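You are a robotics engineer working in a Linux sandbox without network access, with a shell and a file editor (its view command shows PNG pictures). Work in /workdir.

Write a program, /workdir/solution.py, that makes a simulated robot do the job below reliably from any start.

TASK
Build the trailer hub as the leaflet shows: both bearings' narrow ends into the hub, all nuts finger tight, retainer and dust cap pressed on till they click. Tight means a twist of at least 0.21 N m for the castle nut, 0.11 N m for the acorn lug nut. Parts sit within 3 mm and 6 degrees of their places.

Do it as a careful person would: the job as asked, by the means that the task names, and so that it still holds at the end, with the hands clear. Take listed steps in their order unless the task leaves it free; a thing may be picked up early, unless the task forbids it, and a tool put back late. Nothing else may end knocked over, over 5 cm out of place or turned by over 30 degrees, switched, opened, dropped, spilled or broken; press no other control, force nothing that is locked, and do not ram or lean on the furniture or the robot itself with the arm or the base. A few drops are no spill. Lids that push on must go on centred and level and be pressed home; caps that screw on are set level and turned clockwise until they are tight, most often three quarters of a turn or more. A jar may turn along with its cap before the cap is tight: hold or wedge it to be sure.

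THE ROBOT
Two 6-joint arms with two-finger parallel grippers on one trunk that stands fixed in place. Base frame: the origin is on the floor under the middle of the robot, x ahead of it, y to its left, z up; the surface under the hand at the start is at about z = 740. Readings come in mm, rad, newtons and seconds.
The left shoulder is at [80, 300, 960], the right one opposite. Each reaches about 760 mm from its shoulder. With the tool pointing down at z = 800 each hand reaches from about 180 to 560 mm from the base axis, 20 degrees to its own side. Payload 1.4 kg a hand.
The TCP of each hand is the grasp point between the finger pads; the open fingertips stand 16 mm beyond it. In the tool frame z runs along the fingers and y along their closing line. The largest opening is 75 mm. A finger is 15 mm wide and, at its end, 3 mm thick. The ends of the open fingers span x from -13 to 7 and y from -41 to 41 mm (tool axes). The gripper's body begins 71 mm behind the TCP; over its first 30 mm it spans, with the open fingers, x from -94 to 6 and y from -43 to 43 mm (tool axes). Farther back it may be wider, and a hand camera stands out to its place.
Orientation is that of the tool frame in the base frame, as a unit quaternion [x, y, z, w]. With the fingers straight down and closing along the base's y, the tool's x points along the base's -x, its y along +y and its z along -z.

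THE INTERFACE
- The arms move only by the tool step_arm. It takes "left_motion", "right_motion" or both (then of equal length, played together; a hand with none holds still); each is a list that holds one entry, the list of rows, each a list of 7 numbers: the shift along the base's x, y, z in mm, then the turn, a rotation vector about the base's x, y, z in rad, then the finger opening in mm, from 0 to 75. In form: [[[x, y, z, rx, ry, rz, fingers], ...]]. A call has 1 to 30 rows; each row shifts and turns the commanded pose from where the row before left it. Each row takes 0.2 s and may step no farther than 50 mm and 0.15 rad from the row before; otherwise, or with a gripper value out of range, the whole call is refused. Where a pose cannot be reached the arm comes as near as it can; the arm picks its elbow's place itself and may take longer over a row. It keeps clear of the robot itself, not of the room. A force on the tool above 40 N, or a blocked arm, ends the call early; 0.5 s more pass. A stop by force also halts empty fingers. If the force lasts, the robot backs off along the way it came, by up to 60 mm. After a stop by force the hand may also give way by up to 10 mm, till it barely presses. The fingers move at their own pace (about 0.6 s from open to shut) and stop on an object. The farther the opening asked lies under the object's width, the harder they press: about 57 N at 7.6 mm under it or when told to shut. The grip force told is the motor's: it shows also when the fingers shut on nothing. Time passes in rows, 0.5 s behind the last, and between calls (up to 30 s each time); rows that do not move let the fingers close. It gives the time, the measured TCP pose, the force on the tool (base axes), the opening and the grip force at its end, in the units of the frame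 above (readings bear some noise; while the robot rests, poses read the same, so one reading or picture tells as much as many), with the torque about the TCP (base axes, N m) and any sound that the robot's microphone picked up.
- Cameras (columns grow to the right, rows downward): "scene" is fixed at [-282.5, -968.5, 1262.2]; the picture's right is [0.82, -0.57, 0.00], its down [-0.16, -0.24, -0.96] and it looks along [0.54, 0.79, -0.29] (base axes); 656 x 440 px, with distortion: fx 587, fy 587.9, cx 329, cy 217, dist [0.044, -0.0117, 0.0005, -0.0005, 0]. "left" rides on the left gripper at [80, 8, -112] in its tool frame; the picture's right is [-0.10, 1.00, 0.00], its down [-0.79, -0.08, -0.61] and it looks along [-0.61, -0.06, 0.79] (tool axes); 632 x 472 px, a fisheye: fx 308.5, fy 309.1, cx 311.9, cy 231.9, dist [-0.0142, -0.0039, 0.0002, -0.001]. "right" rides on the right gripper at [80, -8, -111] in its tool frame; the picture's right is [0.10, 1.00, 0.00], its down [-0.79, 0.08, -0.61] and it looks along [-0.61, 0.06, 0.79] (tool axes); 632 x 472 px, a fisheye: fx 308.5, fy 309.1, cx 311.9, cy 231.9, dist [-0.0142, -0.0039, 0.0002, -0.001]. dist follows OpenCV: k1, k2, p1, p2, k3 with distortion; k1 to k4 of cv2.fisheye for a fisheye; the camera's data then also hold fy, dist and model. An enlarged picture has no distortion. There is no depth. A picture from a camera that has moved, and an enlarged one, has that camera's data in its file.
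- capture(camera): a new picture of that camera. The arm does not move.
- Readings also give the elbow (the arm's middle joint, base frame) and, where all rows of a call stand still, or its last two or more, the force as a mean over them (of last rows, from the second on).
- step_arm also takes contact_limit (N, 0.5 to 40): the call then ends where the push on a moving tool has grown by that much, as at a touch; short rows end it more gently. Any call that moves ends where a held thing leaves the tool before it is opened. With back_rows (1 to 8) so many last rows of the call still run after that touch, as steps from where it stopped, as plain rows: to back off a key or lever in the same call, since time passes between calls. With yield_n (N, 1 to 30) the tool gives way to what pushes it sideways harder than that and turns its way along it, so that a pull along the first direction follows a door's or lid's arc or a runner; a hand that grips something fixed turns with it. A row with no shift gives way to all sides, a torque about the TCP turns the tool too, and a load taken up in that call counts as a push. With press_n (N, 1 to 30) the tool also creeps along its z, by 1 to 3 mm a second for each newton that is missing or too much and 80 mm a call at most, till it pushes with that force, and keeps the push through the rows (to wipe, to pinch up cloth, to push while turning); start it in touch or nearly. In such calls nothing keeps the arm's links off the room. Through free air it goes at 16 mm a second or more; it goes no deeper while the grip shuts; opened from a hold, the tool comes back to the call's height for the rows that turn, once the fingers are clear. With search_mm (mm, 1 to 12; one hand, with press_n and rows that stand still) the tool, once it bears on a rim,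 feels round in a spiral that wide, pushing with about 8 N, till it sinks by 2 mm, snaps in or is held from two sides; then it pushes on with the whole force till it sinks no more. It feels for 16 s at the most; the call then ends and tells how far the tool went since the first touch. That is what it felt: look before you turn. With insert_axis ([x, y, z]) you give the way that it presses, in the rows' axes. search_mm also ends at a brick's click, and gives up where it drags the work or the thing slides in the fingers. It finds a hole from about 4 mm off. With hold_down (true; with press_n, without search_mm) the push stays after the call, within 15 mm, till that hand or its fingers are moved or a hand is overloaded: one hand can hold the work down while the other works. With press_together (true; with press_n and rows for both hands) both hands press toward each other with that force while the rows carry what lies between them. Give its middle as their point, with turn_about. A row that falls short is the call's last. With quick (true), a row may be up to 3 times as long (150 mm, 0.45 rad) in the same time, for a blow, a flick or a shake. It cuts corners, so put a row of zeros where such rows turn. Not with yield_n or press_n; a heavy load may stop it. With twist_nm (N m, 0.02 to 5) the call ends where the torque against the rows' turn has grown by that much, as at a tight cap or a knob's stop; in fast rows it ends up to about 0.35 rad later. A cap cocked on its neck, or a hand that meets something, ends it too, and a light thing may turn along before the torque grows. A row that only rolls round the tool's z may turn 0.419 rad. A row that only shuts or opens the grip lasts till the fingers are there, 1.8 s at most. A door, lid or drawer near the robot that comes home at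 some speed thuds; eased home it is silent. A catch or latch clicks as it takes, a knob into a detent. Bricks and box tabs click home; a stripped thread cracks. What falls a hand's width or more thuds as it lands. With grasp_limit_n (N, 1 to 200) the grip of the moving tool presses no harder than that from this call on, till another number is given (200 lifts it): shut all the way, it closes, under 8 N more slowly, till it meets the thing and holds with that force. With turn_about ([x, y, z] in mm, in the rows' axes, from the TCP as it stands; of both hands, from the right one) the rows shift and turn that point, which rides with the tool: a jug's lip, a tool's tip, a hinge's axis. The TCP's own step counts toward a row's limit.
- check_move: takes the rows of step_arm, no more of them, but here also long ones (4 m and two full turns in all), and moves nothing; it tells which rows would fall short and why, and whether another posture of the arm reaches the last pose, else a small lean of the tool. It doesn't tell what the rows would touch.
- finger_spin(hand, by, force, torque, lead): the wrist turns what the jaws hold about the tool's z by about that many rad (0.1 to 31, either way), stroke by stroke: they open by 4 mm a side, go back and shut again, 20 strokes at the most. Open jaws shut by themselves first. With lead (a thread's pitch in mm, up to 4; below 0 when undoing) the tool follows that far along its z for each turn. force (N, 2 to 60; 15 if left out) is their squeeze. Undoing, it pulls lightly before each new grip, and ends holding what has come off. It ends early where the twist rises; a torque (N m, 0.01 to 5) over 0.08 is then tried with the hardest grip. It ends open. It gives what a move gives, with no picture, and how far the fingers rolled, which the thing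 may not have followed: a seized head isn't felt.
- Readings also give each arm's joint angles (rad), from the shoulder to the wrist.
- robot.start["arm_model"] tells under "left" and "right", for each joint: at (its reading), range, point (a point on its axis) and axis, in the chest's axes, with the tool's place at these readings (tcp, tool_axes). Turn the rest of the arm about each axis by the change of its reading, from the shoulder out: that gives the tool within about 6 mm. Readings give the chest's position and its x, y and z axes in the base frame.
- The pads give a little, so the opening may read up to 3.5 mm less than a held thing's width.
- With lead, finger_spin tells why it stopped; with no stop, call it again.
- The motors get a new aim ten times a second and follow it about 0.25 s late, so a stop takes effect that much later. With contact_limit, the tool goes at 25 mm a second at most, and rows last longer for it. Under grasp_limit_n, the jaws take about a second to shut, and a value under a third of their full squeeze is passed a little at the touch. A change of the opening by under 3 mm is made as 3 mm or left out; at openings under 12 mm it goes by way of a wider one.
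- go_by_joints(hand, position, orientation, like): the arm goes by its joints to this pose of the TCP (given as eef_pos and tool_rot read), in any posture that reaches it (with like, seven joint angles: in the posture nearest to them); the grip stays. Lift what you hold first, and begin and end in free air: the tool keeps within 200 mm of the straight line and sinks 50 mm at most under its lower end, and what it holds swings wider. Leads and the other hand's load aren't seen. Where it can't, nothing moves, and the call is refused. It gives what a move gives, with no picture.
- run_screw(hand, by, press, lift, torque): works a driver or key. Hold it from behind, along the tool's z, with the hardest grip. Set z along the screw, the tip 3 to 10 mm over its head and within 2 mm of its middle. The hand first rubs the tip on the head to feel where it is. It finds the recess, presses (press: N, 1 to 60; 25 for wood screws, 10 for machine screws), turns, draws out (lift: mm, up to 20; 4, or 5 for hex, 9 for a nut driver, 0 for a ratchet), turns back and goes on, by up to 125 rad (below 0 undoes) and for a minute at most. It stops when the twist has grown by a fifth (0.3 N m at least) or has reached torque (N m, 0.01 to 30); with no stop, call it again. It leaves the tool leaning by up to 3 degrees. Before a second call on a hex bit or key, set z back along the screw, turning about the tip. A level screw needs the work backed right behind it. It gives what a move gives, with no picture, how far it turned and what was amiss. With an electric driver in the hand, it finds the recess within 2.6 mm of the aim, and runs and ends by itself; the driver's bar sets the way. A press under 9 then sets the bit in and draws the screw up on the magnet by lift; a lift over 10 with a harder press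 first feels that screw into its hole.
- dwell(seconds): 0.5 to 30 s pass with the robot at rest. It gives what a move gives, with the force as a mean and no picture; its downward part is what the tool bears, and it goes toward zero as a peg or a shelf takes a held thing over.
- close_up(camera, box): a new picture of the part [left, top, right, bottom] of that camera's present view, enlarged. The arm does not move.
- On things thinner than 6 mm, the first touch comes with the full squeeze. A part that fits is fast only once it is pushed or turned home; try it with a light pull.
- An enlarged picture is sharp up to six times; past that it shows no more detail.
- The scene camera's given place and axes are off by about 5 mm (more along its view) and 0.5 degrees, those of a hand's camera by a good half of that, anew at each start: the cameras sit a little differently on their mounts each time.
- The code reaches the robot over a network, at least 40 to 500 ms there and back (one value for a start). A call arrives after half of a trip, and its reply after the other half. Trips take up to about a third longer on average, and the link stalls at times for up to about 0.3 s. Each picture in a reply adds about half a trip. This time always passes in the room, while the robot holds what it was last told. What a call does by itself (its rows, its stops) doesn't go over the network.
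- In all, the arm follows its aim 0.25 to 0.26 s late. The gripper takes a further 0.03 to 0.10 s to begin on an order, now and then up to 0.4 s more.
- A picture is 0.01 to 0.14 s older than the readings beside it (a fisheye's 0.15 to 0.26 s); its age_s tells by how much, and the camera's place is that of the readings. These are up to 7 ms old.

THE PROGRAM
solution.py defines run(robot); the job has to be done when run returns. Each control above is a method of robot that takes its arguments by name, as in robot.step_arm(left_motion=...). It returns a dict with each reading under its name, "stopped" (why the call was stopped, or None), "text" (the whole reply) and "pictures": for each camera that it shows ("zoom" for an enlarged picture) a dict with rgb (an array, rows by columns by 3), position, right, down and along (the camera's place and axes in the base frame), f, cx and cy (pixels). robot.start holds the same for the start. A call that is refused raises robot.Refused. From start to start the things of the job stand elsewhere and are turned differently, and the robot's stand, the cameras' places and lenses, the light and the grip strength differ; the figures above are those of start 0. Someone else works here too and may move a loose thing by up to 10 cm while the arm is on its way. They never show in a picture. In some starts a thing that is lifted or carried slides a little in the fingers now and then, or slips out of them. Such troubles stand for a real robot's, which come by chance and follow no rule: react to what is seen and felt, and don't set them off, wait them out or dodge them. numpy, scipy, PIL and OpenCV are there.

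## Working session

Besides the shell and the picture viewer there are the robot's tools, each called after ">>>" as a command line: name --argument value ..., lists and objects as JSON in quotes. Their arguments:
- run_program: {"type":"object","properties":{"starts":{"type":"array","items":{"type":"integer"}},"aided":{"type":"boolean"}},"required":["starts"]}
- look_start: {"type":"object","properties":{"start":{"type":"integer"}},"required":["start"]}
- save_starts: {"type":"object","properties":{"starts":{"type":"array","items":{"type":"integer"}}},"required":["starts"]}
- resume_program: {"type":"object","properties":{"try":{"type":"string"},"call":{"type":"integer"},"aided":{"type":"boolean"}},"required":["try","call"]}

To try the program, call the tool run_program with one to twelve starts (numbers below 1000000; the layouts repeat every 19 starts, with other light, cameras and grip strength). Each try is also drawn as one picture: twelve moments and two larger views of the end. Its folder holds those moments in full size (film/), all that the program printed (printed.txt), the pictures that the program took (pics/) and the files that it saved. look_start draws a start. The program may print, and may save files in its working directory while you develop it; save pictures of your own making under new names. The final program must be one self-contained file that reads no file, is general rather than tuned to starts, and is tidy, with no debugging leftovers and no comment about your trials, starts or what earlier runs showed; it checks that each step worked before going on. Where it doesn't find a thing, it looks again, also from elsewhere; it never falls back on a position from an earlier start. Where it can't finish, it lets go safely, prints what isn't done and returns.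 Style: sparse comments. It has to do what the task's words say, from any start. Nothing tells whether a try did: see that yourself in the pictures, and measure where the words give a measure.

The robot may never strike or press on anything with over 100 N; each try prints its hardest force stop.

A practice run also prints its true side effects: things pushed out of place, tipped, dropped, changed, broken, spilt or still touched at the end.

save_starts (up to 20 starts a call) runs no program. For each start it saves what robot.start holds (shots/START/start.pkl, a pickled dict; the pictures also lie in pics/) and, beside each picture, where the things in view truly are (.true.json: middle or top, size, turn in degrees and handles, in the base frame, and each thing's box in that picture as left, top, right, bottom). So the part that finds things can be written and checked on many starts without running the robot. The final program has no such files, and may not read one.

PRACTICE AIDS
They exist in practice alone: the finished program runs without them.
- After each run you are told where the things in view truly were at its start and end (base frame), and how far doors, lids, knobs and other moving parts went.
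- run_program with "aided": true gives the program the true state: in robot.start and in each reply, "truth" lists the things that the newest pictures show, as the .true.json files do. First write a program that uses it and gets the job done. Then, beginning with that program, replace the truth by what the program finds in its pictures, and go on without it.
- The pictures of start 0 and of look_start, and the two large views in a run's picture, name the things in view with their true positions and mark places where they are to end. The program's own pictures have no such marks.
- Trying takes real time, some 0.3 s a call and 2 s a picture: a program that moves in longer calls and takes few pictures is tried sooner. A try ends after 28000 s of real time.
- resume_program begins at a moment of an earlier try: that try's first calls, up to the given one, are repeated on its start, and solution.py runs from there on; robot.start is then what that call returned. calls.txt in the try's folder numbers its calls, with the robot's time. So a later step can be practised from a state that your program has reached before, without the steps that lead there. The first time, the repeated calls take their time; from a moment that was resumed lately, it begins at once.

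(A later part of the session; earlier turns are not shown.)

```bash
cd /workdir; cat src/6_job.py src/6b_survey.py
```

```text
# ---------------------------------------------------------------- the workplace

FLANGE = TABLE + 109.8


class Bench:
    """What is known of the table, and the moves that go by it."""

    def __init__(self, robot):
        self.left, self.right = self.hands = Hand(robot, "left"), Hand(robot, "right")
        self.things, self.mounted, self.sightings = [], [], []
        self.stand = self.board = self.hub = self.started = self.mat = None
        self.debug = []  #dev
        self.fixtures = [solid([0, 0, 0], 0, TABLE, (2000, 2000)), solid([0, 0, 0], 0, 860, (174, 440)),
                         solid([0, 0, 0], 70, 1600), solid([60, 300, 0], 75, 1060), solid([60, -300, 0], 75, 1060)]
        self.unknown = [solid([500, 150, 0], 0, 900, (300, 560)), solid([760, 150, 0], 0, 1010, (90, 700))]
        self.random, self.setbacks = np.random.default_rng(0), 0
        import devtools; devtools.D.clock = lambda: max(h.reply['time_s'] for h in self.hands)  #dev

    def solids(self, hand, skip=(), planning=True):
        """What a hand has to keep clear of; in a plan, the other arm has made way."""
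        other = self.right if hand is self.left else self.left
        bulk = np.array([(0, 0, -10, 50), (-44, 0, -85, 75), (-44, 0, -166, 45), (70, 0, -111, 30)])
        balls = arm_balls(other, PARKED if planning else other.q, bulk)[0]
        things = [t for t in (*self.things, *self.mounted, self.stand, self.board, None if planning else self.started)
                  if t and t not in skip and t is not hand.held]
        return (self.fixtures + self.unknown + [s for thing in things for s in thing.solids()]
                + [solid(ball[:3] - ball[3] * Z, ball[3], 2 * ball[3]) for ball in balls])

    def room(self, hand, postures, opening=None, skip=(), laden=True, planning=True):
        tool = gripper_balls(hand.side, max(hand.opening, hand.width) if opening is None else opening)
        if laden and hand.held:
            tool = np.vstack([tool, part_balls(hand.held.kind, hand.hold)])
        balls, solids = arm_balls(hand, postures, tool), np.array(self.solids(hand, skip, planning))
        low, high = (balls[..., :3] - balls[..., 3:]).min((0, 1)), (balls[..., :3] + balls[..., 3:]).max((0, 1))
        size = (np.hypot(solids[:, 4], solids[:, 5]) + solids[:, 6] + 40)[:, None]
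        near = ((solids[:, :2] + size > low[:2]) & (solids[:, :2] - size < high[:2])).all(1) & (solids[:, 8] > low[2] - 40)
        near[0] = True
        return gaps(balls, solids[near]).clip(None, 40)

    def travel(self, hand, goal):
        """Go to a pose by a way that keeps well clear of everything."""
        hand.local = np.zeros(6)
        start, end = hand.q, hand.inverse(goal)
        ends = self.room(hand, [start, end], planning=False) - 2
        best = None
        for attempt in range(600):
            corners = [start, *(self.detour(hand, *way, attempt).clip(*EASY) for way in ((start, end), (end, start))), end]
            path = sweep(corners if attempt else [start, end])
            if (best is None or len(path) < len(best)) and ease(path).min() > min(0, ease(start), ease(end)) - 0.01:
                tips, slope = frames(hand.side, path)[-1][0] + hand.shift, 0.2 / (1 + attempt / 150)
                need = np.minimum(*(min(e, 12) + slope * np.linalg.norm(tips - p, axis=1)
                                    for e, p in zip(ends, (hand.pose.p, goal.p)))).clip(None, 10 + 100 * slope)
                if (self.room(hand, path, planning=False) >= need).all():
                    best, last = path, min(attempt * 2, attempt + 10, 599) if best is None else last
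            if best is not None and attempt >= last:
                log('  travel', hand.name, goal.p, 'attempts', attempt, 'n', len(best))  #dev
                hand.anchor()
                stride = 1 if hand.held and hand.held.kind is hub else 2
                return hand.follow(best[::-stride][::-1])
        raise Trouble("no free way")

    def detour(self, hand, q, other, boldness):
        """A posture to pass on leaving one for another: raised, or drawn back along the tool."""
        chance, size = self.random, min(1 + boldness / 20, 6)
        if boldness % 2:
            lift = [0, -0.15, -0.1, 0.25, 0, 0] * chance.uniform(0, size, 6) + chance.normal(0, min(boldness / 500, 0.3), 6)
            return q + chance.uniform(0, 0.35) * (other - q) + lift
        pose = hand.forward(q)
        way = chance.uniform() * Z - chance.uniform() * pose.axis + chance.normal(0, size / 12, 3)
        return hand.inverse(pose.shifted(unit(way) * chance.uniform(10, 30) * size))

    def make_way(self, hand):
        """Draw the other arm back and to its side."""
        other = self.right if hand is self.left else self.left
        parked = other.forward(PARKED)
        if np.linalg.norm(other.pose.p - parked.p) > 40:
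            self.travel(other, parked)

    def ground(self, point, rib=True):
        """The height of the table, the board, its rib, the stand's plate or the hub's flange under a point."""
        if self.hub and point[2] > FLANGE - 10 and np.linalg.norm((point - self.hub.pose.p)[:2]) < hub.radius:
            return FLANGE
        for thing, middle, half, height in ((rib and self.board, (85, 10), (9, 13), 18), (self.board, 0, (130, 120), 10),
                                            (self.stand, 0, (60, 75), 10)):
            if thing and (abs((thing.pose.inv @ point)[:2] - middle) < half).all():
                return TABLE + height
        return TABLE

    def uneven(self, point, radius):
        """Whether a thing at a point may lean on an edge, a peg or a screw."""
        bumps = [thing.pose @ [x, y, 0] for thing, places in ((self.board, PEGS), (self.stand, rectangle(49.3, 64.3))) if thing
                 for x, y in places]
        return (any(self.ground(point + [x, y, 0]) != self.ground(point) for x, y in polygon(radius + 5, 16))
                or any(np.linalg.norm((bump - point)[:2]) < radius + 9 for bump in bumps))

# ---------------------------------------------------------------- looking round

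GRID = np.dstack(np.meshgrid(np.arange(170, 800, 2.0), np.arange(-420, 700, 2.0), [TABLE + 8], indexing="ij"))
LOOKOUTS = [(330, -260), (570, -240), (450, -120), (330, -20), (570, 60), (330, 230), (570, 400), (330, 500)]
PARTS = [seal, inner, outer, hub, washer, castle, retainer, cap] + 5 * [lug]


def plan_view(hand, picture):
    """The table as seen from straight above, and where the picture shows it past the fingers."""
    rgb, known = picture.sample(GRID, 2)
    ray = (GRID - picture.pose.p) @ picture.pose.R @ hand.mount.R.T
    return rgb, known & (ray[..., 0] > -0.53 * ray[..., 2])


def disc(size):
    return cv2.getStructuringElement(cv2.MORPH_ELLIPSE, (size, size))


def grown(mask, size):
    return cv2.dilate(mask.astype(np.uint8), disc(size)) > 0


def shrunk(mask, size):
    return ~grown(~mask, size)


def opened(mask, size):
    return grown(shrunk(mask, size), size)


def blobs(mask, least):
    count, labels, stats, _ = cv2.connectedComponentsWithStats(mask.astype(np.uint8))
    return [labels == k for k in sorted(range(1, count), key=lambda k: -stats[k, 4]) if stats[k, 4] >= least]


def hull_of(cells):
    corners = cv2.convexHull(np.clip(cells, -5000, 5000).round().astype(np.int32)[:, ::-1])
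    return cv2.fillConvexPoly(np.zeros(GRID.shape[:2], np.uint8), corners, 1) > 0


def cell_of(points):
    return (points - GRID[0, 0])[..., :2] / 2


def on_ray(eye, points, height):
    return eye + (points - eye) * ((height - eye[2]) / np.minimum(points[..., 2:] - eye[2], -1))


def shadow(solids, eye):
    """The cells of the plan view that solids cover as seen from eye."""
    mask = np.zeros(GRID.shape[:2], bool)
    for x, y, c, s, a, b, r, *heights in solids:
        rim = [(u + a * np.sign(u), v + b * np.sign(v)) for u, v in polygon(r + 0.01, 12, 0.1)]
        points = np.array([(x + c * u - s * v, y + s * u + c * v, z) for u, v in rim for z in heights])
        mask |= hull_of(cell_of(on_ray(eye, points, TABLE + 8)))
    return mask


def hues(rgb):
    """How much redder than blue, and how much greener than either."""
    r, g, b = np.moveaxis(np.log(rgb + 8.0), -1, 0)
    return r - b, g - np.maximum(r, b)


def green_plate(rgb, known):
    """About where the stand's plate lies, going by its near edge."""
    green = opened(known & (hues(rgb)[1] > 0.08) & (GRID[..., 1] > -200) & (GRID[..., 0] < 680), 5)
    for blob in blobs(grown(green, 21), 900):
        x, y, _ = GRID[blob & green].T
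        return np.array([x.min() + 60, (y.min() + y.max()) / 2, TABLE])


def share_in_view(picture, thing):
    uv = picture.project(thing.pose @ outline_of(thing.kind.shape, thing.pose, picture.pose.p)[0])
    return ((uv > 0) & (uv < picture.rgb.shape[1::-1])).all(1).mean()


def axes_at(tilts, count):
    return [about(2, 2 * np.pi * k / count) @ about(1, tilt * DEGREE) @ Z
            for tilt in tilts for k in range(count if tilt % 180 else 1)]


def ways_to_lie(kind, oddness):
    """The axes and spins of a part that lies plainly (0), leans on an edge (1) or has tumbled (2)."""
    if kind is lug:
        return [(axis, np.pi / 6 * (abs(axis[2]) < 0.9)) for axis in axes_at(([92], [0, 68, 114], [180, 45])[oddness], 24)]
    tumbled = [] if kind is outer else [90] if kind in (seal, inner, washer) else [90, 180]
    axes = axes_at(([0], [14, 29], tumbled)[oddness], (1, 8, 16)[oddness])
    return [(axis, spin * DEGREE) for axis in axes for spin in ((0, 15, 30, 45) if kind is castle else (0,))]


def evidence(patch, shape, pose, others):
    """By how many mm a shape's edges that show in the patch outweigh those that do not."""
    points, tangents = outline_of(shape, pose, patch.pose.p, others)
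    if len(points) < 12:
        return -99.0
    uv, normal, _ = patch.project(pose @ points, tangents @ pose.R.T)
    g = patch.profiles(uv, normal, np.arange(-2, 2.1, 0.5))
    peak = g[:, 2:-2].max(1)
    apart = (uv[:, None] - uv) * patch.grain
    crowd = np.exp(-(apart ** 2).sum(2) / 18 - (apart * normal[:, None]).sum(2) ** 2 / 0.7).sum(1) / 7.5
    return float(((edginess(peak) * (peak >= 0.97 * g.max(1)) - 0.33) / crowd * patch.covers(uv)).sum())


class Survey(Bench):
    def viewpoint(self, hand, point, distance, slant, heading):
        """The tool pose that shows a point from a distance, slant away from the vertical."""
        R = tool_axes(heading, slant - 13 * DEGREE)
        return Pose(point - distance * tool_axes(heading, slant)[:, 2] - R @ hand.mount.p, R)

    def usable(self, hand, pose):
        q = hand.inverse(pose)
        return ease(q) > 0.03 and self.room(hand, q)[0] > 25

    def overlook(self, hand, point, distance=400, aside=0.0, slant=0):
        """Bring the camera over a point, about as asked, and take in the whole view."""
        self.make_way(hand)
        point = np.array([*point[:2], TABLE + 10])
        ahead = bearing_of(point - shoulder(hand.side))
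        views = itertools.product(range(220, 700, 40), range(12, 64, 6), np.arange(-5, 6) * 0.3)
        for far, tilt, turned in sorted(views, key=lambda v: abs(v[0] - distance) / 5 + abs(v[1] - slant) + 18 * abs(v[2] - aside)):
            pose = self.viewpoint(hand, point, far, tilt * DEGREE, ahead + turned)
            if self.usable(hand, pose):
                hand.opening = 75.0
                self.travel(hand, pose)
                return hand.look()
        raise Trouble("no view of the table")

    def hand_for(self, point):
        return self.left if point[1] > -10 else self.right

    @staticmethod
    def screens(hand):
        """What hides a part of the view: the fingers and what they hold."""
        return [(fingers(hand.width), hand.pose)] + ([(hand.held.kind.shape, hand.part)] if hand.held else [])

    def tall(self, point, skip=None):
        """The things that may hide a point."""
        return [t for t in (self.stand, *self.mounted, *self.things) if t is not skip and np.linalg.norm(t.centre - point) < 260
                and (t.kind.height > 40 or (t.kind is cap and t in self.mounted))]

    @staticmethod
    def fix_camera(hand, pictures):
        """Find where the camera truly sits from the fingertips, which stay put while the table passes."""
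        rgb = np.median([picture.rgb for picture in pictures], 0).astype(np.uint8)
        kind = Kind("fingers", fingers(75), 45, 10, grain=0.3)
        guesses = [Pose(unit(hand.mount.p) * depth) for depth in np.arange(-14, 14.1, 2)]
        pose, score = locate(Picture({**hand.lens, "rgb": rgb}, hand.mount), kind, guesses, 10, (5, 0.002), tries=5)
        log('camera', hand.name, pose.p, score)  #dev
        hand.mount = pose.inv @ hand.mount

    def sight_landmark(self, hand, read, picture, thing, reach):
        """Look for the stand or the board in a picture, and note how it lay to the tool."""
        tool, ray = picture.pose @ hand.mount.inv, unit(thing.centre - picture.pose.p)
        guesses = [thing.pose.shifted(0.75 * depth * ray).turned(about(2, a))
                   for depth in np.arange(-reach, reach + 1, 8) for a in ((0, -0.06, 0.06) if reach > 20 else (0,))]
        pose, score = locate(picture, thing.kind, guesses, reach, (8, 0.04), [(fingers(75), tool)])
        log('  seen', thing.kind.name, hand.name, pose and pose.p - thing.pose.p, score)  #dev
        if score > 0.45:
            self.sightings.append((hand, read, thing, tool.inv @ pose))
            self.calibrate(hand)
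        return score > 0.45

    def calibrate(self, hand):
        """Fit an arm's joint offsets to its sightings; the left arm's also fix the places of what it saw."""
        sightings = [sighting[1:] for sighting in self.sightings if sighting[0] is hand]
        loose = [thing for thing in (self.stand, self.board) if thing and hand is self.left]
        start = np.concatenate([np.zeros(9), *([*t.pose.p[:2], bearing_of(t.pose.R[:, 0])] for t in loose)])
        doubt = np.array([0.006] * 3 + [0.05] * 3 + [3] * 3 + [100] * 3 * len(loose))

        def apply(x):
            # However the wrist is askew, the readings place the fingertips well near the home posture.
            hand.offsets, hand.shift = x[:6], x[6:9] + forward(hand.side, HOME).p - forward(hand.side, HOME + x[:6]).p
            for thing, (px, py, yaw) in zip(loose, x[9:].reshape(-1, 3)):
                thing.pose = Pose([px, py, TABLE], about(2, yaw))

        def misfit(x):
            apply(x)
            parts = [(x - start) / doubt]
            for read, thing, seen in sightings:
                pose, middle = hand.forward(read + x[:6]) @ seen, thing.kind.middle * Z
                blur = np.linalg.norm(seen.p - hand.mount.p) / 200
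                parts += [(pose @ middle - thing.centre) / blur, rotvec(pose.R @ thing.pose.R.T) / blur / 0.004]
            return np.concatenate(parts)

        fit = least_squares(misfit, start, loss="soft_l1", x_scale=[0.01] * 6 + [3] * 3 + [3, 3, 0.01] * len(loose))
        apply(fit.x)
        log('calibrate', hand.name, np.degrees(fit.x[:6]), fit.x[6:], 'rms', np.sqrt((fit.fun[len(start):].reshape(-1, 6) ** 2).mean(0)))  #dev
< truncated lines 285-296 >
....read, hand.look((plate + 70 * Z, 165)), self.stand, 64):
                    return
        raise Trouble("cannot find the stand")

    def study_stand(self, hand, count):
        """Look at the stand from postures as unlike as can be."""
        chance, seen = self.random, [hand.q]
        for _ in range(count):
            poses = (self.viewpoint(hand, self.stand.centre, chance.uniform(230, 330 if hand is self.left else 600),
                                    chance.uniform(18, 60) * DEGREE, chance.uniform(-1.8, 1.8)) for _ in range(300))
            poses = list(itertools.islice((pose for pose in poses if self.usable(hand, pose)), 20))
            with contextlib.suppress(Trouble):
                self.travel(hand, max(poses, default=hand.pose, key=lambda pose: min(
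                    np.linalg.norm((hand.inverse(pose) - q) * [1, 2, 2, 1, 1, 0.4]) for q in seen)))
                picture = hand.look((self.stand.centre, 135))
                if self.sight_landmark(hand, hand.read, picture, self.stand, 32 if len(seen) < 3 else 16):
                    seen.append(hand.q)

    def get_bearings(self):
        """Find the stand, the board and the table's edges, and how the arms and their cameras truly sit."""
        views = []
        for point in LOOKOUTS:
            hand = self.hand_for(point)
            picture = self.overlook(hand, point)
            views.append((hand, hand.read, picture))
        for hand, count in ((self.left, 6), (self.right, 2)):
            self.fix_camera(hand, [picture for who, _, picture in views if who is hand])
            self.find_stand(hand)
            self.study_stand(hand, count)
        lookouts = views[:]
        self.find_board(views)
        for (hand, read, picture), thing in itertools.product(lookouts, filter(None, (self.board, self.stand))):
            picture.pose = hand.forward(read + hand.offsets) @ hand.mount
            if share_in_view(picture, thing) > 0.6 and np.linalg.norm(thing.centre - picture.pose.p) < 560:
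                self.sight_landmark(hand, read, picture, thing, 24)
        self.chart(*self.mosaic(views))

    def mosaic(self, views):
        """How much warmer in colour than the mat each cell is, by the steepest view of it, and which were seen."""
        warmth, steepest = np.zeros(GRID.shape[:2]), np.full(GRID.shape[:2], 0.45)
        for hand, read, picture in views:
            picture.pose = hand.forward(read + hand.offsets) @ hand.mount
            rgb, known = plan_view(hand, picture)
            steep = known * -unit(GRID - picture.pose.p)[..., 2]
            warm = hues(rgb)[0]
            warmth = np.where(steep > steepest, warm - np.percentile(warm[known], 15), warmth)
            steepest = np.maximum(steepest, steep)
        return warmth, steepest > 0.45

    def find_board(self, views):
        wood = opened(self.mosaic(views)[0] > 0.62, 25)
        for blob in blobs(wood, 5000)[:1]:
            (x, y), _, yaw = cv2.minAreaRect(GRID[blob][:, :2].astype(np.float32))
            self.board = Thing(board, Pose([x, y, TABLE], about(2, ((yaw + 45) % 90 - 135) * DEGREE)))
            for hand in self.hands:
                for point in (self.board.centre, self.board.centre + 30 * X):
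                    picture = self.overlook(hand, point, 440, self.random.uniform(-0.5, 0.5))
                    views.append((hand, hand.read, picture))
                    self.sight_landmark(hand, hand.read, picture, self.board, 32)

    def chart(self, warmth, known):
        """Mark out the mat and the leaflet, and see where the hub lies."""
        mat = opened(known & (warmth < 0.2), 9)
        self.mat = hull_of(np.argwhere(np.any(blobs(mat, 3000), 0)))
        overhead = np.array([400, 0, 1e5])
        grey = known & ~mat & ~shadow([s for t in (self.stand, self.board) if t for s in t.solids()], overhead)
        depth = cv2.distanceTransform((grey & self.mat).astype(np.uint8), cv2.DIST_L2, 5) * (GRID[..., 0] < 660)
        peaks = np.argwhere((depth == cv2.dilate(depth, disc(61))) & (depth > 15))
        for i, j in sorted(peaks, key=lambda peak: peak[0] / 10 - depth[tuple(peak)])[:4]:
            if self.find_hub(GRID[i, j]):
                grey &= np.linalg.norm((GRID - self.things[-1].centre)[..., :2], axis=-1) > 100
                break
        self.unknown = []
        for blob in blobs(opened(grey & grown(self.mat, 41) & (GRID[..., 0] > 560) & (abs(GRID[..., 1] - 170) < 480), 31), 2000)[:1]:
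            front = np.array([GRID[column.argmax(), j] for j, column in enumerate(blob.T) if column.any()])
            lines = [(about(2, a), front @ about(2, a)) for a in np.arange(-25, 26) * DEGREE]
            R, local = max(lines, key=lambda line: (line[1][:, 0] < np.percentile(line[1][:, 0], 10) + 6).sum())
            foot = local[local[:, 0] < np.percentile(local[:, 0], 10) + 14]
            x, y, half = np.median(foot[:, 0]) - 5, (foot[0, 1] + foot[-1, 1]) / 2, 445 - min(np.ptp(foot[:, 1]), 420) / 2
            self.unknown = [solid(R @ [x + 100 + 14 * k, y, TABLE], 0, 40 * k + 40, (100 - 14 * k, half), bearing_of(R[:, 0]))
                            for k in range(7)]
            log('leaflet', R @ [x + 100, y, 0], bearing_of(R[:, 0]) / DEGREE, half)  #dev

    def find_hub(self, point):
        hand = self.hand_for(point)
        try:
            picture = self.overlook(hand, point)
        except Trouble:
            return False
        pose, score = Pose([*point[:2], self.ground(point)]), 0.0
        for reach in (110, 60, 25):
            flange = on_ray(picture.pose.p, pose @ (52 * Z), self.ground(pose.p) + 52)
            pose, score = locate(picture, hub, hub.spins(Pose(flange - 52 * Z)), reach, (8, 0.06), self.screens(hand))
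            if pose is None or score > 0.45:
                break
        if score > 0.3:
            picture = hand.look((pose @ (45 * Z), 110))
            pose, score = locate(picture, hub, hub.spins(pose), 10, (6, 0.06), self.screens(hand))
        log('hub?', point, pose and pose.p, score)  #dev
        if score > 0.5:
            self.things.append(self.grounded(Thing(hub, pose), picture.pose.p))
        return score > 0.5

    def grounded(self, thing, eye):
        """Slide a thing along its line of sight till it rests on what is under it."""
        centre, axis = thing.centre, thing.pose.axis
        for level in (Z, -Z):
            if angle(axis, level) < (5 if self.uneven(centre, thing.kind.span) else 12) * DEGREE:
                thing.pose, axis = thing.pose.turned(swing(axis, level), centre), level
        kind, downhill = thing.kind, unit(axis * [1, 1, 0]) * np.sign(axis[2])
        if kind is lug:
            feet = [-14 * downhill] if abs(axis[2]) > 0.15 else [-9 * axis, 9 * axis] if abs(axis[2]) < 0.6 else [0]
        else:
            feet = [0.8 * kind.radius * downhill * (abs(axis[2]) > 0.6)]
        height = max(self.ground(centre + foot) for foot in feet) + kind.rise(axis)
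        if abs(height - centre[2]) < 16:
            thing.pose = thing.pose.shifted(on_ray(eye, centre, height) - centre)
        return thing

    def oddities(self, hand, picture, passed):
        """The cells in good view whose colour is not that of the mat, the board, the plate or a known thing."""
        rgb, known = plan_view(hand, picture)
        eye, (warmth, green) = picture.pose.p, hues(rgb)
        plate, wood = (shadow(t.solids()[:1] if t else [], eye) for t in (self.stand, self.board))
        hidden = shadow(self.stand.solids()[1:] + self.unknown + [s for t in self.things + self.mounted for s in t.solids()], eye)
        known &= shrunk(self.mat, 13) & ~grown(hidden, 7) & (unit(GRID - eye)[..., 2] < -0.62) & ~passed
        bare = known & ~plate & ~wood
        if bare.sum() < 200:
            return known & False
        warmth -= np.median(warmth[bare])
        plain = (((warmth < 0.16) & ~shrunk(plate | wood, 9)) | ((green > 0.03) & grown(plate, 9))
                 | ((warmth > 0.56) & (warmth < 1.2) & grown(wood, 9)))
        rim = grown(plate | wood, 9) & ~shrunk(plate | wood, 9)
        return known & (opened(~plain, 5) | (opened(~plain, 3) & ~rim) | ((green > 0.08) & ~grown(plate, 9)))

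    def identify(self, hand, picture, spot, kinds):
        """The part, of some kinds, that a picture shows near a spot of the plan view, and the evidence for it."""
        eye, floor, fits = picture.pose.p, self.ground(spot), [(0.0, None)]
        others = self.screens(hand) + [(t.kind.shape, t.pose) for t in self.tall(spot)]
        patches = {gain: [Patch(picture, spot, 52, grain, gain) for grain in (0.7, 0.3)] for gain in {k.gain for k in kinds}}

        def attempt(kind, guesses, reach, count, doubt):
            coarse, fine = patches[kind.gain]
            hits = [hit for guess in guesses for hit in search(coarse, kind.shape, guess, reach, others[:1])]
            for _, prior in sorted(hits, key=lambda hit: -hit[0])[:count]:
                pose = refine(coarse, kind.shape, prior, prior, (3, 0.1), others, (4, 3, 2, 2))
                pose = refine(fine, kind.shape, pose, prior, (3, 0.1), others, (4, 3, 2))
                fits.append((evidence(fine, kind.shape, pose, others) - doubt, Thing(kind, pose)))
                self.debug.append((round(fits[-1][0]), kind.name, oddness))  #dev
            return max(fits, key=lambda fit: fit[0])

        for oddness, enough in enumerate((70, 45, 35)):
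            for kind in kinds:
                guesses = [kind.posed(on_ray(eye, spot, floor + kind.rise(axis) - 4 * (oddness == 1)), axis, spin)
                           for axis, spin in ways_to_lie(kind, oddness)]
                weight, thing = attempt(kind, guesses, 20, 6 if kind is lug else 3, 6 * (oddness > 0))
            if weight > enough and (oddness or not self.uneven(thing.centre, thing.kind.span)):
                break
        if thing and thing.kind is lug:
            heading = bearing_of(thing.pose.axis)
            guesses = [lug.posed(thing.centre, about(2, heading + a) @ [1, 0, -0.04], spin)
                       for a in (-0.15, 0, 0.15, 3, 3.14, 3.3) for spin in (np.pi / 6, 0)]
            weight, thing = attempt(lug, guesses, 8, 8, 0)
        if thing: trace(thing.kind.name, patches[thing.kind.gain][1], [(thing.kind.shape, thing.pose, others)], weight)  #dev
        return weight, thing

    def lacking(self, known=None):
        """The kinds of part that are not among some things, or all that are known; a bearing may lie either way up."""
        count = collections.Counter(inner if kind is outer else kind for kind in PARTS)
        count.subtract(inner if t.kind is outer else t.kind for t in (self.things + self.mounted if known is None else known))
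        return [kind for kind in dict.fromkeys(PARTS) if count[inner if kind is outer else kind] > 0]

    def take_fix(self, hand, picture):
        """Make the hand's reckoning agree with the nearest landmark in a whole view."""
        for thing in sorted(filter(None, (self.board, self.hub or self.stand)), key=lambda t: np.linalg.norm(t.centre - picture.pose.p)):
            if share_in_view(picture, thing) > 0.55:
                pose, score = locate(picture, thing.kind, [thing.pose], 24, (5, 0.015), self.screens(hand), tries=2)
                if score > 0.5:
                    hand.register(pose @ (thing.kind.middle * Z), thing.centre)
                    log('  fix', thing.kind.name, pose @ (thing.kind.middle * Z) - thing.centre, score)  #dev
                    picture.pose = hand.eye
                    return

    def scan(self, hand, picture):
        """Name whatever unknown things a whole view shows."""
        self.take_fix(hand, picture)
        passed, kinds = np.zeros(GRID.shape[:2], bool), [kind for kind in self.lacking(self.mounted) if kind is not hub]
        for _ in range(14):
            found = blobs(shrunk(grown(self.oddities(hand, picture, passed), 9), 9), 40)
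            if not found or not self.lacking():
                return
            cells = GRID[found[0]]
            far = cells[np.linalg.norm(cells - cells.mean(0), axis=1).argmax()]
            spot = cells[np.linalg.norm(cells - far, axis=1) < 68].mean(0)
            weight, thing = self.identify(hand, hand.look((spot, 60)), spot, kinds)
            sure = thing and weight > (55 if thing.kind not in self.lacking() else 30 if thing.kind is lug else 45)
            if sure:
                thing.evidence = weight
                self.note(self.grounded(thing, picture.pose.p))
            passed |= np.linalg.norm(GRID - spot, axis=-1) < (8 if sure else 26)

    def scan_flange(self, hand):
        """Look for what may have fallen on the hub's flange."""
        picture = hand.look((np.array([*self.hub.pose.p[:2], FLANGE]), 105))
        for x, y in polygon(50, 11):
            if self.lacking():
                weight, thing = self.identify(hand, picture, np.array([x, y, 0]) + [*self.hub.pose.p[:2], FLANGE + 8], self.lacking())
                if weight > 45 and all(np.linalg.norm(t.centre - thing.centre) > 19 for t in self.mounted):
                    thing.evidence = weight
                    self.note(self.grounded(thing, picture.pose.p))

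    def note(self, thing):
        """Keep a thing in mind, unless there is better evidence for its spot; it may have been moved there."""
        log('found', thing.kind.name, thing.centre, 'tilt', angle(thing.pose.axis, Z) / DEGREE, thing.evidence)  #dev
        rivals = [t for t in self.things if np.linalg.norm(thing.centre - t.centre) < 0.35 * (thing.kind.width + t.kind.width)]
        if all(thing.evidence > t.evidence for t in rivals):
            single = thing.kind not in (inner, outer, lug)
            self.things = [t for t in self.things if t not in rivals and not (single and t.kind is thing.kind)] + [thing]

    def survey(self, first=()):
        """Look over the table, from ever other sides, till every part is accounted for."""
        chance = self.random
        views = [(point, 330, aside, 0) for point in first for aside in np.roll([0, -0.9, 0.9], max(self.setbacks - 1, 0))]
        views += [(point, 400, 0, 0) for point in LOOKOUTS]
        for _ in range(2):
            views += [(self.stand.centre + [30, 0, 0], 320, aside, 30) for aside in (-1.5, 1.5, 0)]
            views += [(point + chance.uniform(-60, 60, 2), 350, chance.uniform(-1.2, 1.2), 25) for point in np.array(LOOKOUTS)]
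        for point, distance, aside, slant in views:
            if not self.lacking():
                break
            hand = self.hand_for(point)
            with contextlib.suppress(Trouble):
                if hub in self.lacking():
                    self.find_hub(np.array([*point[:2], TABLE]))
                self.scan(hand, self.overlook(hand, point, distance, aside, slant))
                if self.hub and self.lacking() and slant == 30:
                    self.scan_flange(hand)
```

```bash
cd /workdir; cat src/7_skills.py
```

```text
# ---------------------------------------------------------------- taking and setting down

LEANS = np.r_[-175:180:10, -90, 0, 90, 180] * DEGREE
Grasp = collections.namedtuple("Grasp", "cost tool gape")


class Missing(Trouble):
    """A thing is not where it was believed to be."""
    words = "cannot find the "

    def __init__(self, thing):
        super().__init__(self.words + thing.kind.name)
        self.thing = thing


class Blocked(Missing):
    """No hand can get at a thing as it is believed to lie."""
    words = "cannot get at the "


def endwise(hold):
    return abs(hold.axis[1]) > 0.7


def lean_of(hold):
    """How far the tool leans from the axis of what it holds, in whole steps of five degrees."""
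    return 180 if endwise(hold) else 5 * round(math.atan2(-hold.axis[0], -hold.axis[2]) / DEGREE / 5)


def from_above(lean):
    return abs(lean) < 140


def cheapest(grasps):
    best = min(grasps, key=lambda grasp: grasp.cost, default=None)
    if best is None:
        raise Trouble("no free grasp")
    return best


def obscured(point, eyes, solids):
    rays = np.linspace(point, eyes, 16)[2:].reshape(-1, 3)
    return bool(solids) and gaps(np.c_[rays, np.zeros(len(rays))], solids) < 5


def lowest_tip(hand, tool):
    return (tool @ gripper_balls(hand.side, hand.opening)[:6, :3])[:, 2].min()


def comfort(postures):
    return 0.4 * abs(postures[0][5]) + 4 * max(0, 0.35 - ease(postures).min()) + 2 * (postures[:, 2].min() < STEADY_ELBOW)


class Handling(Survey):
    @staticmethod
    def pinches(thing, suits, bold):
        """The ways to pinch a thing, as (cost, tool axes, point, width); boldly, the jaws may have to turn it square."""
        kind, axis = thing.kind, thing.pose.axis
        lying, level = abs(axis[2]) < 0.6, kind.posed(thing.centre, axis).R
        frame, step = (thing.pose.R, 60) if kind.sides == 6 and not lying else (level, 20)
        width = 2 * kind.radius if lying and kind.sides == 6 else kind.width
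        places = (20, 14, 25) if kind is lug and lying else (kind.pinch,)
        for lean, spin, skew in itertools.product(LEANS, range(0, 360, step), (0, -0.3, 0.3) if bold and lying else (0,)):
            if suits(round(lean / DEGREE)):
                R = about(2, skew) @ frame @ tool_axes(spin * DEGREE, lean)
                if R[2, 2] < -0.55 and abs(R[2, 1]) < (0.4 if lying else 0.65):
                    for place in places:
                        yield 2 * abs(R[2, 1]) * (1 + 2 * lying) + 0.6 * (place != places[0]), R, thing.pose @ (place * Z), width
        if kind is lug and lying and suits(180):
            for lean, spin in itertools.product(np.arange(-50, 51, 10) * DEGREE, (-np.pi / 2, np.pi / 2)):
                yield 3, level @ about(1, -np.pi / 2) @ tool_axes(spin, lean), thing.centre, kind.height

    def flat(self, thing):
        """Whether a thing is so thin and low that the fingertips have to touch down beside it."""
        return thing.kind is washer and thing.pose.axis[2] > 0.6 and thing.pose.p[2] < self.ground(thing.centre, False) + 4

    def grasps(self, hand, thing, suits=lambda lean: True, bold=False):
        """The free grasps of a thing; the fingers open less wide and go less deep where there is little room."""
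        flat = self.flat(thing)
        floor, found = self.ground(thing.centre, False) + (0.3 if flat else 1.8), []
        ways = [(cost, Pose(point - R @ PINCH, R), width) for cost, R, point, width in self.pinches(thing, suits, bold)]
        ways = [way for way in ways for q in [np.array([hand.inverse(way[1].shifted(h * Z)) for h in (0, 45)])]
                if ease(q).min() > 0.04 and (bold or q[:, 2].min() > STEADY_ELBOW - 0.03 * self.setbacks)]
        screens = [s for t in self.tall(thing.centre, thing) for s in t.solids() if s[8] > thing.centre[2] + 12]
        for extra, play, back in ((0, 14, 0), (1, 8, 0), (2.5, 6, 0.1 if flat else 2.5)):
            left = []
            for width in {way[2] for way in ways}:
                gape, group = min(75.0, width + play), [way for way in ways if way[2] == width]
                tips = gripper_balls(hand.side, gape)[:12]
                tools = [tool.shifted(-back * tool.axis) for _, tool, _ in group]
                tools = [tool.shifted(-np.clip((floor - ((tool @ tips[:, :3])[:, 2] - tips[:, 3]).min()) / -tool.axis[2], 0, 8 - back)
                                      * (tool.axis if abs(tool.R[2, 1]) > 0.2 else Z * tool.axis[2])) for tool in tools]
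                postures = np.array([[hand.inverse(tool.shifted(h * Z)) for h in (0, 10, 25, 45)] for tool in tools])
                rooms = self.room(hand, postures.reshape(-1, 6), gape, [thing], laden=False).reshape(-1, 4)
                for way, tool, q, room in zip(group, tools, postures, rooms):
                    if room[0] > 0.2 - bold * (back > 0) and room[1:].min() > 1.2 - 2 * bold * (back > 0):
                        cost = way[0] + extra + comfort(q) + 0.25 * max(0, 9 - room[1:].min())
                        cost += 5 * obscured(thing.centre, tool @ hand.mount.p + np.outer([18, 45], Z), screens)
                        found.append(Grasp(cost + self.random.uniform(0, self.setbacks), tool, gape))
                    elif room.min() > -8:
                        left.append(way)
            ways = left
        return found

    def see(self, hand, thing, reach):
        """The pose of a thing that lies within reach mm of its believed place."""
        kind = thing.kind
        picture = hand.look((thing.centre, kind.span + reach + 10))
        ray = unit(thing.centre - picture.pose.p)
        poses, tilt = kind.spins(thing.pose), angle(thing.pose.axis, Z)
        if abs(thing.pose.axis[2]) < 0.6:
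            poses += [thing.pose.turned(about(2, a), thing.centre) for a in (-0.2, 0.2, *(np.pi,) * (reach > 8))]
        elif 0.07 < tilt < 1:
            poses += kind.spins(thing.pose.turned(swing(thing.pose.axis, Z), thing.centre))
        guesses = [pose.shifted(ray * depth) for pose in poses for depth in ((0, -8, 8) if reach > 8 else (0,))]
        near = [t for t in self.tall(thing.centre, thing) if thing.pose.p[2] < TABLE + 50 or t.kind is cap]
        others = self.screens(hand) + self.spindle(thing.centre) + [(t.kind.shape, t.pose) for t in near]
        if self.board and thing.centre[2] < TABLE + 30:
            others.append((BOARD[1 if self.ground(thing.centre) == TABLE else 2:], self.board.pose))
        pose, score = locate(picture, kind, guesses, reach, (4, 0.06), others, tries=5 if reach > 8 else 3)
        log('  see', kind.name, pose and (pose.p - thing.pose.p, round(angle(pose.axis, Z) / DEGREE, 1)), score)  #dev
        if score < 0.4:
            raise Missing(thing)
        return kind.nearest(pose, thing.pose)

    def on_spindle(self, point):
        return np.linalg.norm((point - self.stand.pose.p)[:2]) < 22

    def spindle(self, point):
        return [(STAND[4:5], self.stand.pose)] if self.on_spindle(point) else []

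    def feel(self, hand, picture):
        """Measure anew how the held thing sits in the fingers."""
        kind = hand.held.kind
        if kind is seal and hand.width < 45:
            kind = Kind(kind.name, [Squashed(SEAL[0], (0.99, hand.width / 50, 1))], 25, kind.height)
            hand.hold = self.squared(hand.hold)
        others, guess, pinch = self.screens(hand)[:1] + self.spindle(hand.part.p), hand.part, hand.pose @ PINCH

        def fit(guesses, reach):
            pose, score = locate(picture, kind, guesses, reach, (3, 0.08), others)
            centred = pose and abs((hand.pose.R[:, 1] @ pose.R)[:2] @ (pose.inv @ pinch)[:2]) < 3.5
            return pose, score if centred else 0.0

        pose, score = fit(kind.spins(guess) if kind is hub else [guess], 5)
        if score < 0.5:
            tipped = fit([guess.turned(turn(hand.pose.R[:, 1] * a), pinch) for a in np.arange(-0.6, 0.7, 0.15)], 12)
            pose, score = tipped if tipped[1] > max(score + 0.06, 0.38) else (pose, score)
        if score < 0.3:
            raise Trouble("cannot make out the " + kind.name)
        hold = hand.pose.inv @ kind.nearest(pose, guess)
        log('  feel', kind.name, hold.p - hand.hold.p, rotvec(swing(hand.hold.axis, hold.axis)) / DEGREE, score, 'w', hand.width)  #dev
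        hand.hold = hold

    @staticmethod
    def grasped(hand, kind):
        if kind is seal:
            return hand.reply[hand.name + "_gripper_force"] > 0.8
        return 0.8 * kind.width - 2 < hand.width < 2 * max(kind.radius, kind.middle) + 2

    def take(self, hand, thing, choices):
        """Pick a thing up by the best of the grasps that choices(thing) offers."""
        kind = thing.kind
        self.make_way(hand)
        grasp = cheapest(choices(thing))
        for _ in range(3):
            hand.opening = grasp.gape
            self.travel(hand, grasp.tool.shifted(45 * Z))
            self.take_bearings(hand, thing, self.see(hand, thing, 24))
            before = grasp.tool
            grasp = cheapest(g._replace(cost=g.cost + 3 * angle(g.tool.R[:, 0], before.R[:, 0])) for g in choices(thing))
            if np.linalg.norm(rotvec(grasp.tool.R @ before.R.T)) < 0.4:
                break
        else:
            raise Trouble("no steady grasp")
        tool, hand.opening = grasp.tool, grasp.gape
        hold = tool.inv @ thing.pose
        hand.line(tool.shifted(np.clip(thing.centre[2] + kind.rise(thing.pose.axis) + 5 - lowest_tip(hand, tool), 14, 25) * Z))
        seen = self.see(hand, thing, 7)
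        lying, centre = abs(seen.axis[2]) < 0.6, seen @ (kind.middle * Z)
        if angle(seen.axis, thing.pose.axis) < 4 * DEGREE and not lying:
            seen = seen.turned(swing(seen.axis, thing.pose.axis), centre)
        if lying:
            tool = tool.turned(about(2, bearing_of(seen.axis) - bearing_of(thing.pose.axis)), thing.centre).shifted(centre - thing.centre)
        else:
            tool = seen @ hold.inv
        self.close_in(hand, tool, self.ground(thing.centre, False))
        if self.flat(thing):
            self.touch_down(hand, PINCH, 4)
        log('  gripping, miss', hand.pose.inv @ tool.p)  #dev
        hand.grip(34 if kind is seal else 0, 30 if kind is cap else 200)
        hold = hand.pose.inv @ seen
        hand.held, hand.hold = thing, hold if endwise(hold) else hold.turned(swing(hold.axis, hold.axis * [1, 0, 1]), PINCH)
        self.withdraw(hand)
        log('  lifted', kind.name, 'w', hand.width, hand.reply[hand.name + '_gripper_force'])  #dev
        if not self.grasped(hand, kind):
            raise Trouble("missed the " + kind.name)
        self.feel(hand, hand.look((hand.part @ (kind.middle * Z), kind.span + 18)))

    @staticmethod
    def close_in(hand, tool, floor):
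        """Bring the open fingers to a pose, trimming it while their tips are still clear of the floor."""
        hover = tool.shifted(-np.clip(floor + 5.5 - lowest_tip(hand, tool), 0, 4) * hand.drift(PINCH)[:3])
        for attempt in range(3):
            hand.line(hover.shifted((1 + attempt) * Z), step=6)
            hand.settle(hover, weights=(0.7, 0.7, 0.55), rounds=3)
            depth = (hand.pose @ PINCH - tool @ PINCH)[2] - 0.6
            if depth > 0.9:
                hand.dip(depth, PINCH, 0.5)
            miss = tool.inv @ (hand.pose @ PINCH) - PINCH
            log('  close in', depth, miss)  #dev
            if (abs(miss) < np.array([2.4, 2.6, 1.9]) + attempt / 2).all():
                break
        hand.relax()
        if (abs(tool.inv @ (hand.pose @ PINCH) - PINCH) > (5, 5, 4)).any():
            raise Trouble("something is in the fingers' way")

    def withdraw(self, hand, rise=40):
        """Go straight up, and on till the fingers and what they hold are clear of the spindle."""
        low = hand.part.p if hand.held else hand.pose @ (16 * Z)
        if self.on_spindle(low):
            rise = max(rise, TABLE + 164 - low[2])
        rise = max(np.arange(rise, 0, -5), key=lambda h: ease(hand.inverse(hand.pose.shifted(h * Z))) > -0.08)
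        hand.line(hand.pose.shifted(rise * Z), step=12)

    def take_bearings(self, hand, thing, seen):
        """Make the hand's reckoning agree with the known place of a thing that it sees from near by."""
        kind, centre = thing.kind, seen @ (thing.kind.middle * Z)
        known = thing.centre.copy()
        if np.linalg.norm(centre[:2] - known[:2]) > 16:
            known[:2] = centre[:2]
        hand.register(centre, known)
        for level in (Z, -Z):
            if angle(seen.axis, level) < 4 * DEGREE:
                seen = seen.turned(swing(seen.axis, level), centre)
        thing.pose = seen.shifted(known - centre)

    @staticmethod
    def touch_down(hand, point, most, step=4.0):
        """Go down gently till something bears."""
        for _ in range(int(most / step) + 1):
            height = (hand.pose @ point)[2]
            hand.dip(step, point, 1.0)
            if height - (hand.pose @ point)[2] < 0.4 * step:
                break
        hand.relax()

    def let_go(self, hand, rise=45, play=9):
        thing, hand.held = hand.held, None
        thing.pose = hand.pose @ hand.hold
        hand.grip(max(hand.width, thing.kind.width) + play)
        self.withdraw(hand, rise)

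    def on_mat(self, points):
        cells = cell_of(np.array(points)).round().astype(int)
        return self.mat[tuple(np.clip(cells, 0, np.array(self.mat.shape) - 1).T)].all()

    def free_spots(self, thing):
        """Places with nothing near, on the bare table or the bare board."""
        spots = np.array([(x, y, self.ground(np.array([x, y, 0]))) for x in range(270, 560, 22) for y in range(-160, 520, 22)])
        solids = [s for s in self.solids(self.left, [thing]) if s[7] < TABLE + 130]
        reach, free = thing.kind.span + 20, []
        for spot in spots[np.linalg.norm(spots[:, :2] - self.stand.pose.p[:2], axis=1) > 125 + thing.kind.span]:
            ring = [(x, y, 0) for x, y in polygon(reach - 8, 8)] + spot
            higher = [s for s in solids if s[8] > spot[2] + 1]
            clear = min(gaps(np.array([[[*spot[:2], min(s[8], spot[2] + 60), 0]]]), [s])[0] for s in higher)
            if clear > reach and self.on_mat(ring) and all(self.ground(p) == spot[2] for p in ring):
                free.append((spot, clear))
        return free

    def setting(self, hand, hold, rest, tilt):
        """The best (cost, tool pose) to set a held thing down as rest lies, turned at will and tilted by some angle."""
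        kind, best = rest.kind, None
        lying, hold = abs(rest.pose.axis[2]) < 0.6, self.squared(hold)
        for spin in range(0, 360, 180 if lying and not endwise(hold) else 30):
            tool = kind.posed(rest.centre, rest.pose.axis, spin * DEGREE) @ hold.inv
            tool = tool.turned(turn(unit(np.cross(tool.axis, -Z)) * min(tilt, angle(tool.axis, -Z))), rest.centre)
            tool = tool.shifted((kind.rise((tool @ hold).axis) - kind.rise(rest.pose.axis)) * Z)
            postures = np.array([hand.inverse(tool.shifted(h * Z)) for h in (2, 40)])
            cost = comfort(postures) + endwise(hold) * 2 * angle(tool.axis, -Z)
            if tool.R[2, 2] < -0.55 and ease(postures).min() > 0.05 and (not best or cost < best[0]):
                gape = 10 + (kind.height if endwise(hold) else kind.width)
                low, high = self.room(hand, postures, gape, [rest], laden=False)
                cost += max(0, -1 - low)
                if low > -8 and high > 10 and (not best or cost < best[0]):
                    best = cost, tool
        return best

    @staticmethod
    def squared(hold):
        """The same hold with the thing's y as near as can be to the closing line."""
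        line = X if endwise(hold) else Y
        across = unit(line - hold.axis * (hold.axis @ line))
        return Pose(hold.p, np.c_[np.cross(across, hold.axis), across, hold.axis])

    def handiness(self, thing):
        """How ill a thing lies for the left hand to take it from above; naught is best."""
        leans = [abs(lean_of(grasp.tool.inv @ thing.pose)) for grasp in self.grasps(self.left, thing, from_above)]
        return min(leans) / 20 if leans else 9 + np.linalg.norm(thing.centre - self.stand.centre) / 100

    @contextlib.contextmanager
    def supposing(self, thing, instead):
        things, self.things = self.things, [instead if t is thing else t for t in self.things]
        try:
            yield
        finally:
            self.things = things

    def rests(self, thing, worth):
        """Free places for a thing, with ways for it to lie there, in the order of their worth."""
        kind, up, rests = thing.kind, thing.pose.axis[2], []
        spots = sorted(self.free_spots(thing), key=lambda free: self.random.uniform(0, 60) - min(free[1], 70)
                       + 0.4 * abs(np.linalg.norm(free[0][:2] - shoulder(1)[:2]) - 390)
                       + 0.25 * np.linalg.norm(free[0] - thing.centre))
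        for k, (spot, _) in enumerate(spots[:24]):
            toward = bearing_of(shoulder(1) - spot) + (0, 1.3, 0, -1.3, 0, np.pi)[k % 6] + self.random.uniform(-0.6, 0.6)
            level = np.array([math.cos(toward), math.sin(toward), 0])
            for axis in [Z] if up > 0.6 and kind is not lug else [Z, level] if up > -0.6 or kind is lug else [level, -Z]:
                rest = Thing(kind, kind.posed(spot + kind.rise(axis) * Z, axis, np.pi / 6))
                with self.supposing(thing, rest):
                    rests.append((worth(rest) + len(rests) / 30, rest))
        return sorted(rests, key=lambda rest: rest[0])

    def best_setting(self, hand, hold, rests, tilt=0.0):
        fits = ((value, self.setting(hand, hold, rest, tilt)) for value, rest in rests)
        found = list(itertools.islice(((value + fit[0], fit[1]) for value, fit in fits if fit), 3))
        return min(found, key=lambda fit: fit[0]) if found else None

    def restage(self, thing, worth, bold):
        """Move a thing, with either hand, to a free place and a way of lying that worth(thing) rates best."""
        rests = self.rests(thing, worth)

        def choices(hand):
            settings, options = {}, []
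            for grasp in self.grasps(hand, thing, bold=bold):
                hold = grasp.tool.inv @ thing.pose
                way = lean_of(hold), round(hold.axis[1])
                if way not in settings:
                    settings[way] = self.best_setting(hand, hold, rests)
                if settings[way]:
                    options.append(grasp._replace(cost=grasp.cost + settings[way][0] + angle(grasp.tool.axis, -Z)))
            return options

        plans = [(cheapest(options).cost, hand) for hand in self.hands for options in [choices(hand)] if options]
        if not plans:
            raise Blocked(thing)
        hand = min(plans, key=lambda plan: plan[0])[1]
        log('restage', thing.kind.name, thing.centre, [(round(float(c), 1), h.name) for c, h in plans], 'rests', np.array([r[0] for r in rests[:6]]))  #dev
        self.take(hand, thing, lambda _: choices(hand))
        self.put(hand, rests)

    def shoves(self, thing, way):
        """The (cost, hand, tool poses) with which the shut fingertips can push a thing some way."""
        floor, back = self.ground(thing.centre), -(thing.kind.span + 18) * unit(way)
        for hand, lean, aside, roll in itertools.product(self.hands, (0, 25, 40, 48, 53), (0, -0.3, 0.3), np.arange(-4, 5) * 0.45):
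            R = tool_axes(bearing_of(thing.centre - shoulder(hand.side)) + aside, lean * DEGREE) @ about(2, roll)
            tool = Pose(thing.centre - R @ PINCH, R)
            tool = tool.shifted(tool.axis * (floor + 4.5 - (tool @ gripper_balls(hand.side, 0)[:6, :3])[:, 2].min()) / tool.axis[2])
            poses = [tool.shifted(d) for d in (back + 35 * Z, back, 0 * way, 0.8 * way, 0.7 * way + 35 * Z)]
            postures = np.array([hand.inverse(pose) for pose in poses])
            if tool.axis @ unit(way) > -0.3 and ease(postures).min() > 0.04:
                if min(*self.room(hand, postures[:2], 0), *self.room(hand, postures[2:], 0, [thing])) > 1.5:
                    yield comfort(postures) + max(0, np.linalg.norm(thing.centre + way - shoulder(hand.side)) - 630) / 10, hand, poses

    def nudge(self, thing):
        """Push a thing that cannot be gripped to where it can, and look for it anew."""
        floor, plans = self.ground(thing.centre), []
        walls = [s for s in self.solids(self.left, [thing]) if s[7] < floor + 60 and s[8] > floor + 1]
        for way in np.c_[polygon(60, 24), np.zeros(24)]:
            path = np.linspace(thing.centre, thing.centre + way, 5)[1:]
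            if gaps(np.c_[path, np.zeros(4)], walls) > 0.9 * thing.kind.radius and self.on_mat(path):
                grasps = 0
                for spin in range(3):
                    moved = Thing(thing.kind, thing.pose.turned(about(2, spin), thing.centre).shifted(way))
                    with self.supposing(thing, moved):
                        grasps += sum(min(len(self.grasps(hand, moved)), 10) for hand in self.hands)
                plans += [(cost - grasps / 4 + self.random.uniform(0, 1 + self.setbacks), hand, poses, path[-1])
                          for cost, hand, poses in self.shoves(thing, way) if grasps]
        if not plans:
            raise Blocked(thing)
        _, hand, poses, end = min(plans, key=lambda plan: plan[0])
        log('nudge', thing.kind.name, thing.centre, end, hand.name, poses[0].R[2], len(plans))  #dev
        self.make_way(hand)
        hand.opening = 0.0
        self.travel(hand, poses[0])
        self.take_bearings(hand, thing, self.see(hand, thing, 24))
        self.things.remove(thing)
        for pose in poses[1:]:
            hand.line(pose, step=8)
        self.survey(first=[end])

    def put(self, hand, rests):
        thing = hand.held
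        plan = next(filter(None, (self.best_setting(hand, hand.hold, rests, tilt) for tilt in (0, 0.2, 0.5, 1, 2))), None)
        if not plan:
            raise Trouble("nowhere to put the " + thing.kind.name)
        tool = plan[1]
        self.travel(hand, tool.shifted(35 * Z))
        hand.line(tool.shifted(8 * Z), step=10)
        self.touch_down(hand, hand.hold.p, 24)
        self.let_go(hand)
        seen = self.see(hand, thing, 12)
        centre = seen @ (thing.kind.middle * Z)
        thing.pose = seen.shifted((self.ground(centre) + thing.kind.rise(seen.axis) - centre[2]) * Z)
        log('  put', thing.kind.name, thing.centre, thing.pose.axis)  #dev
```

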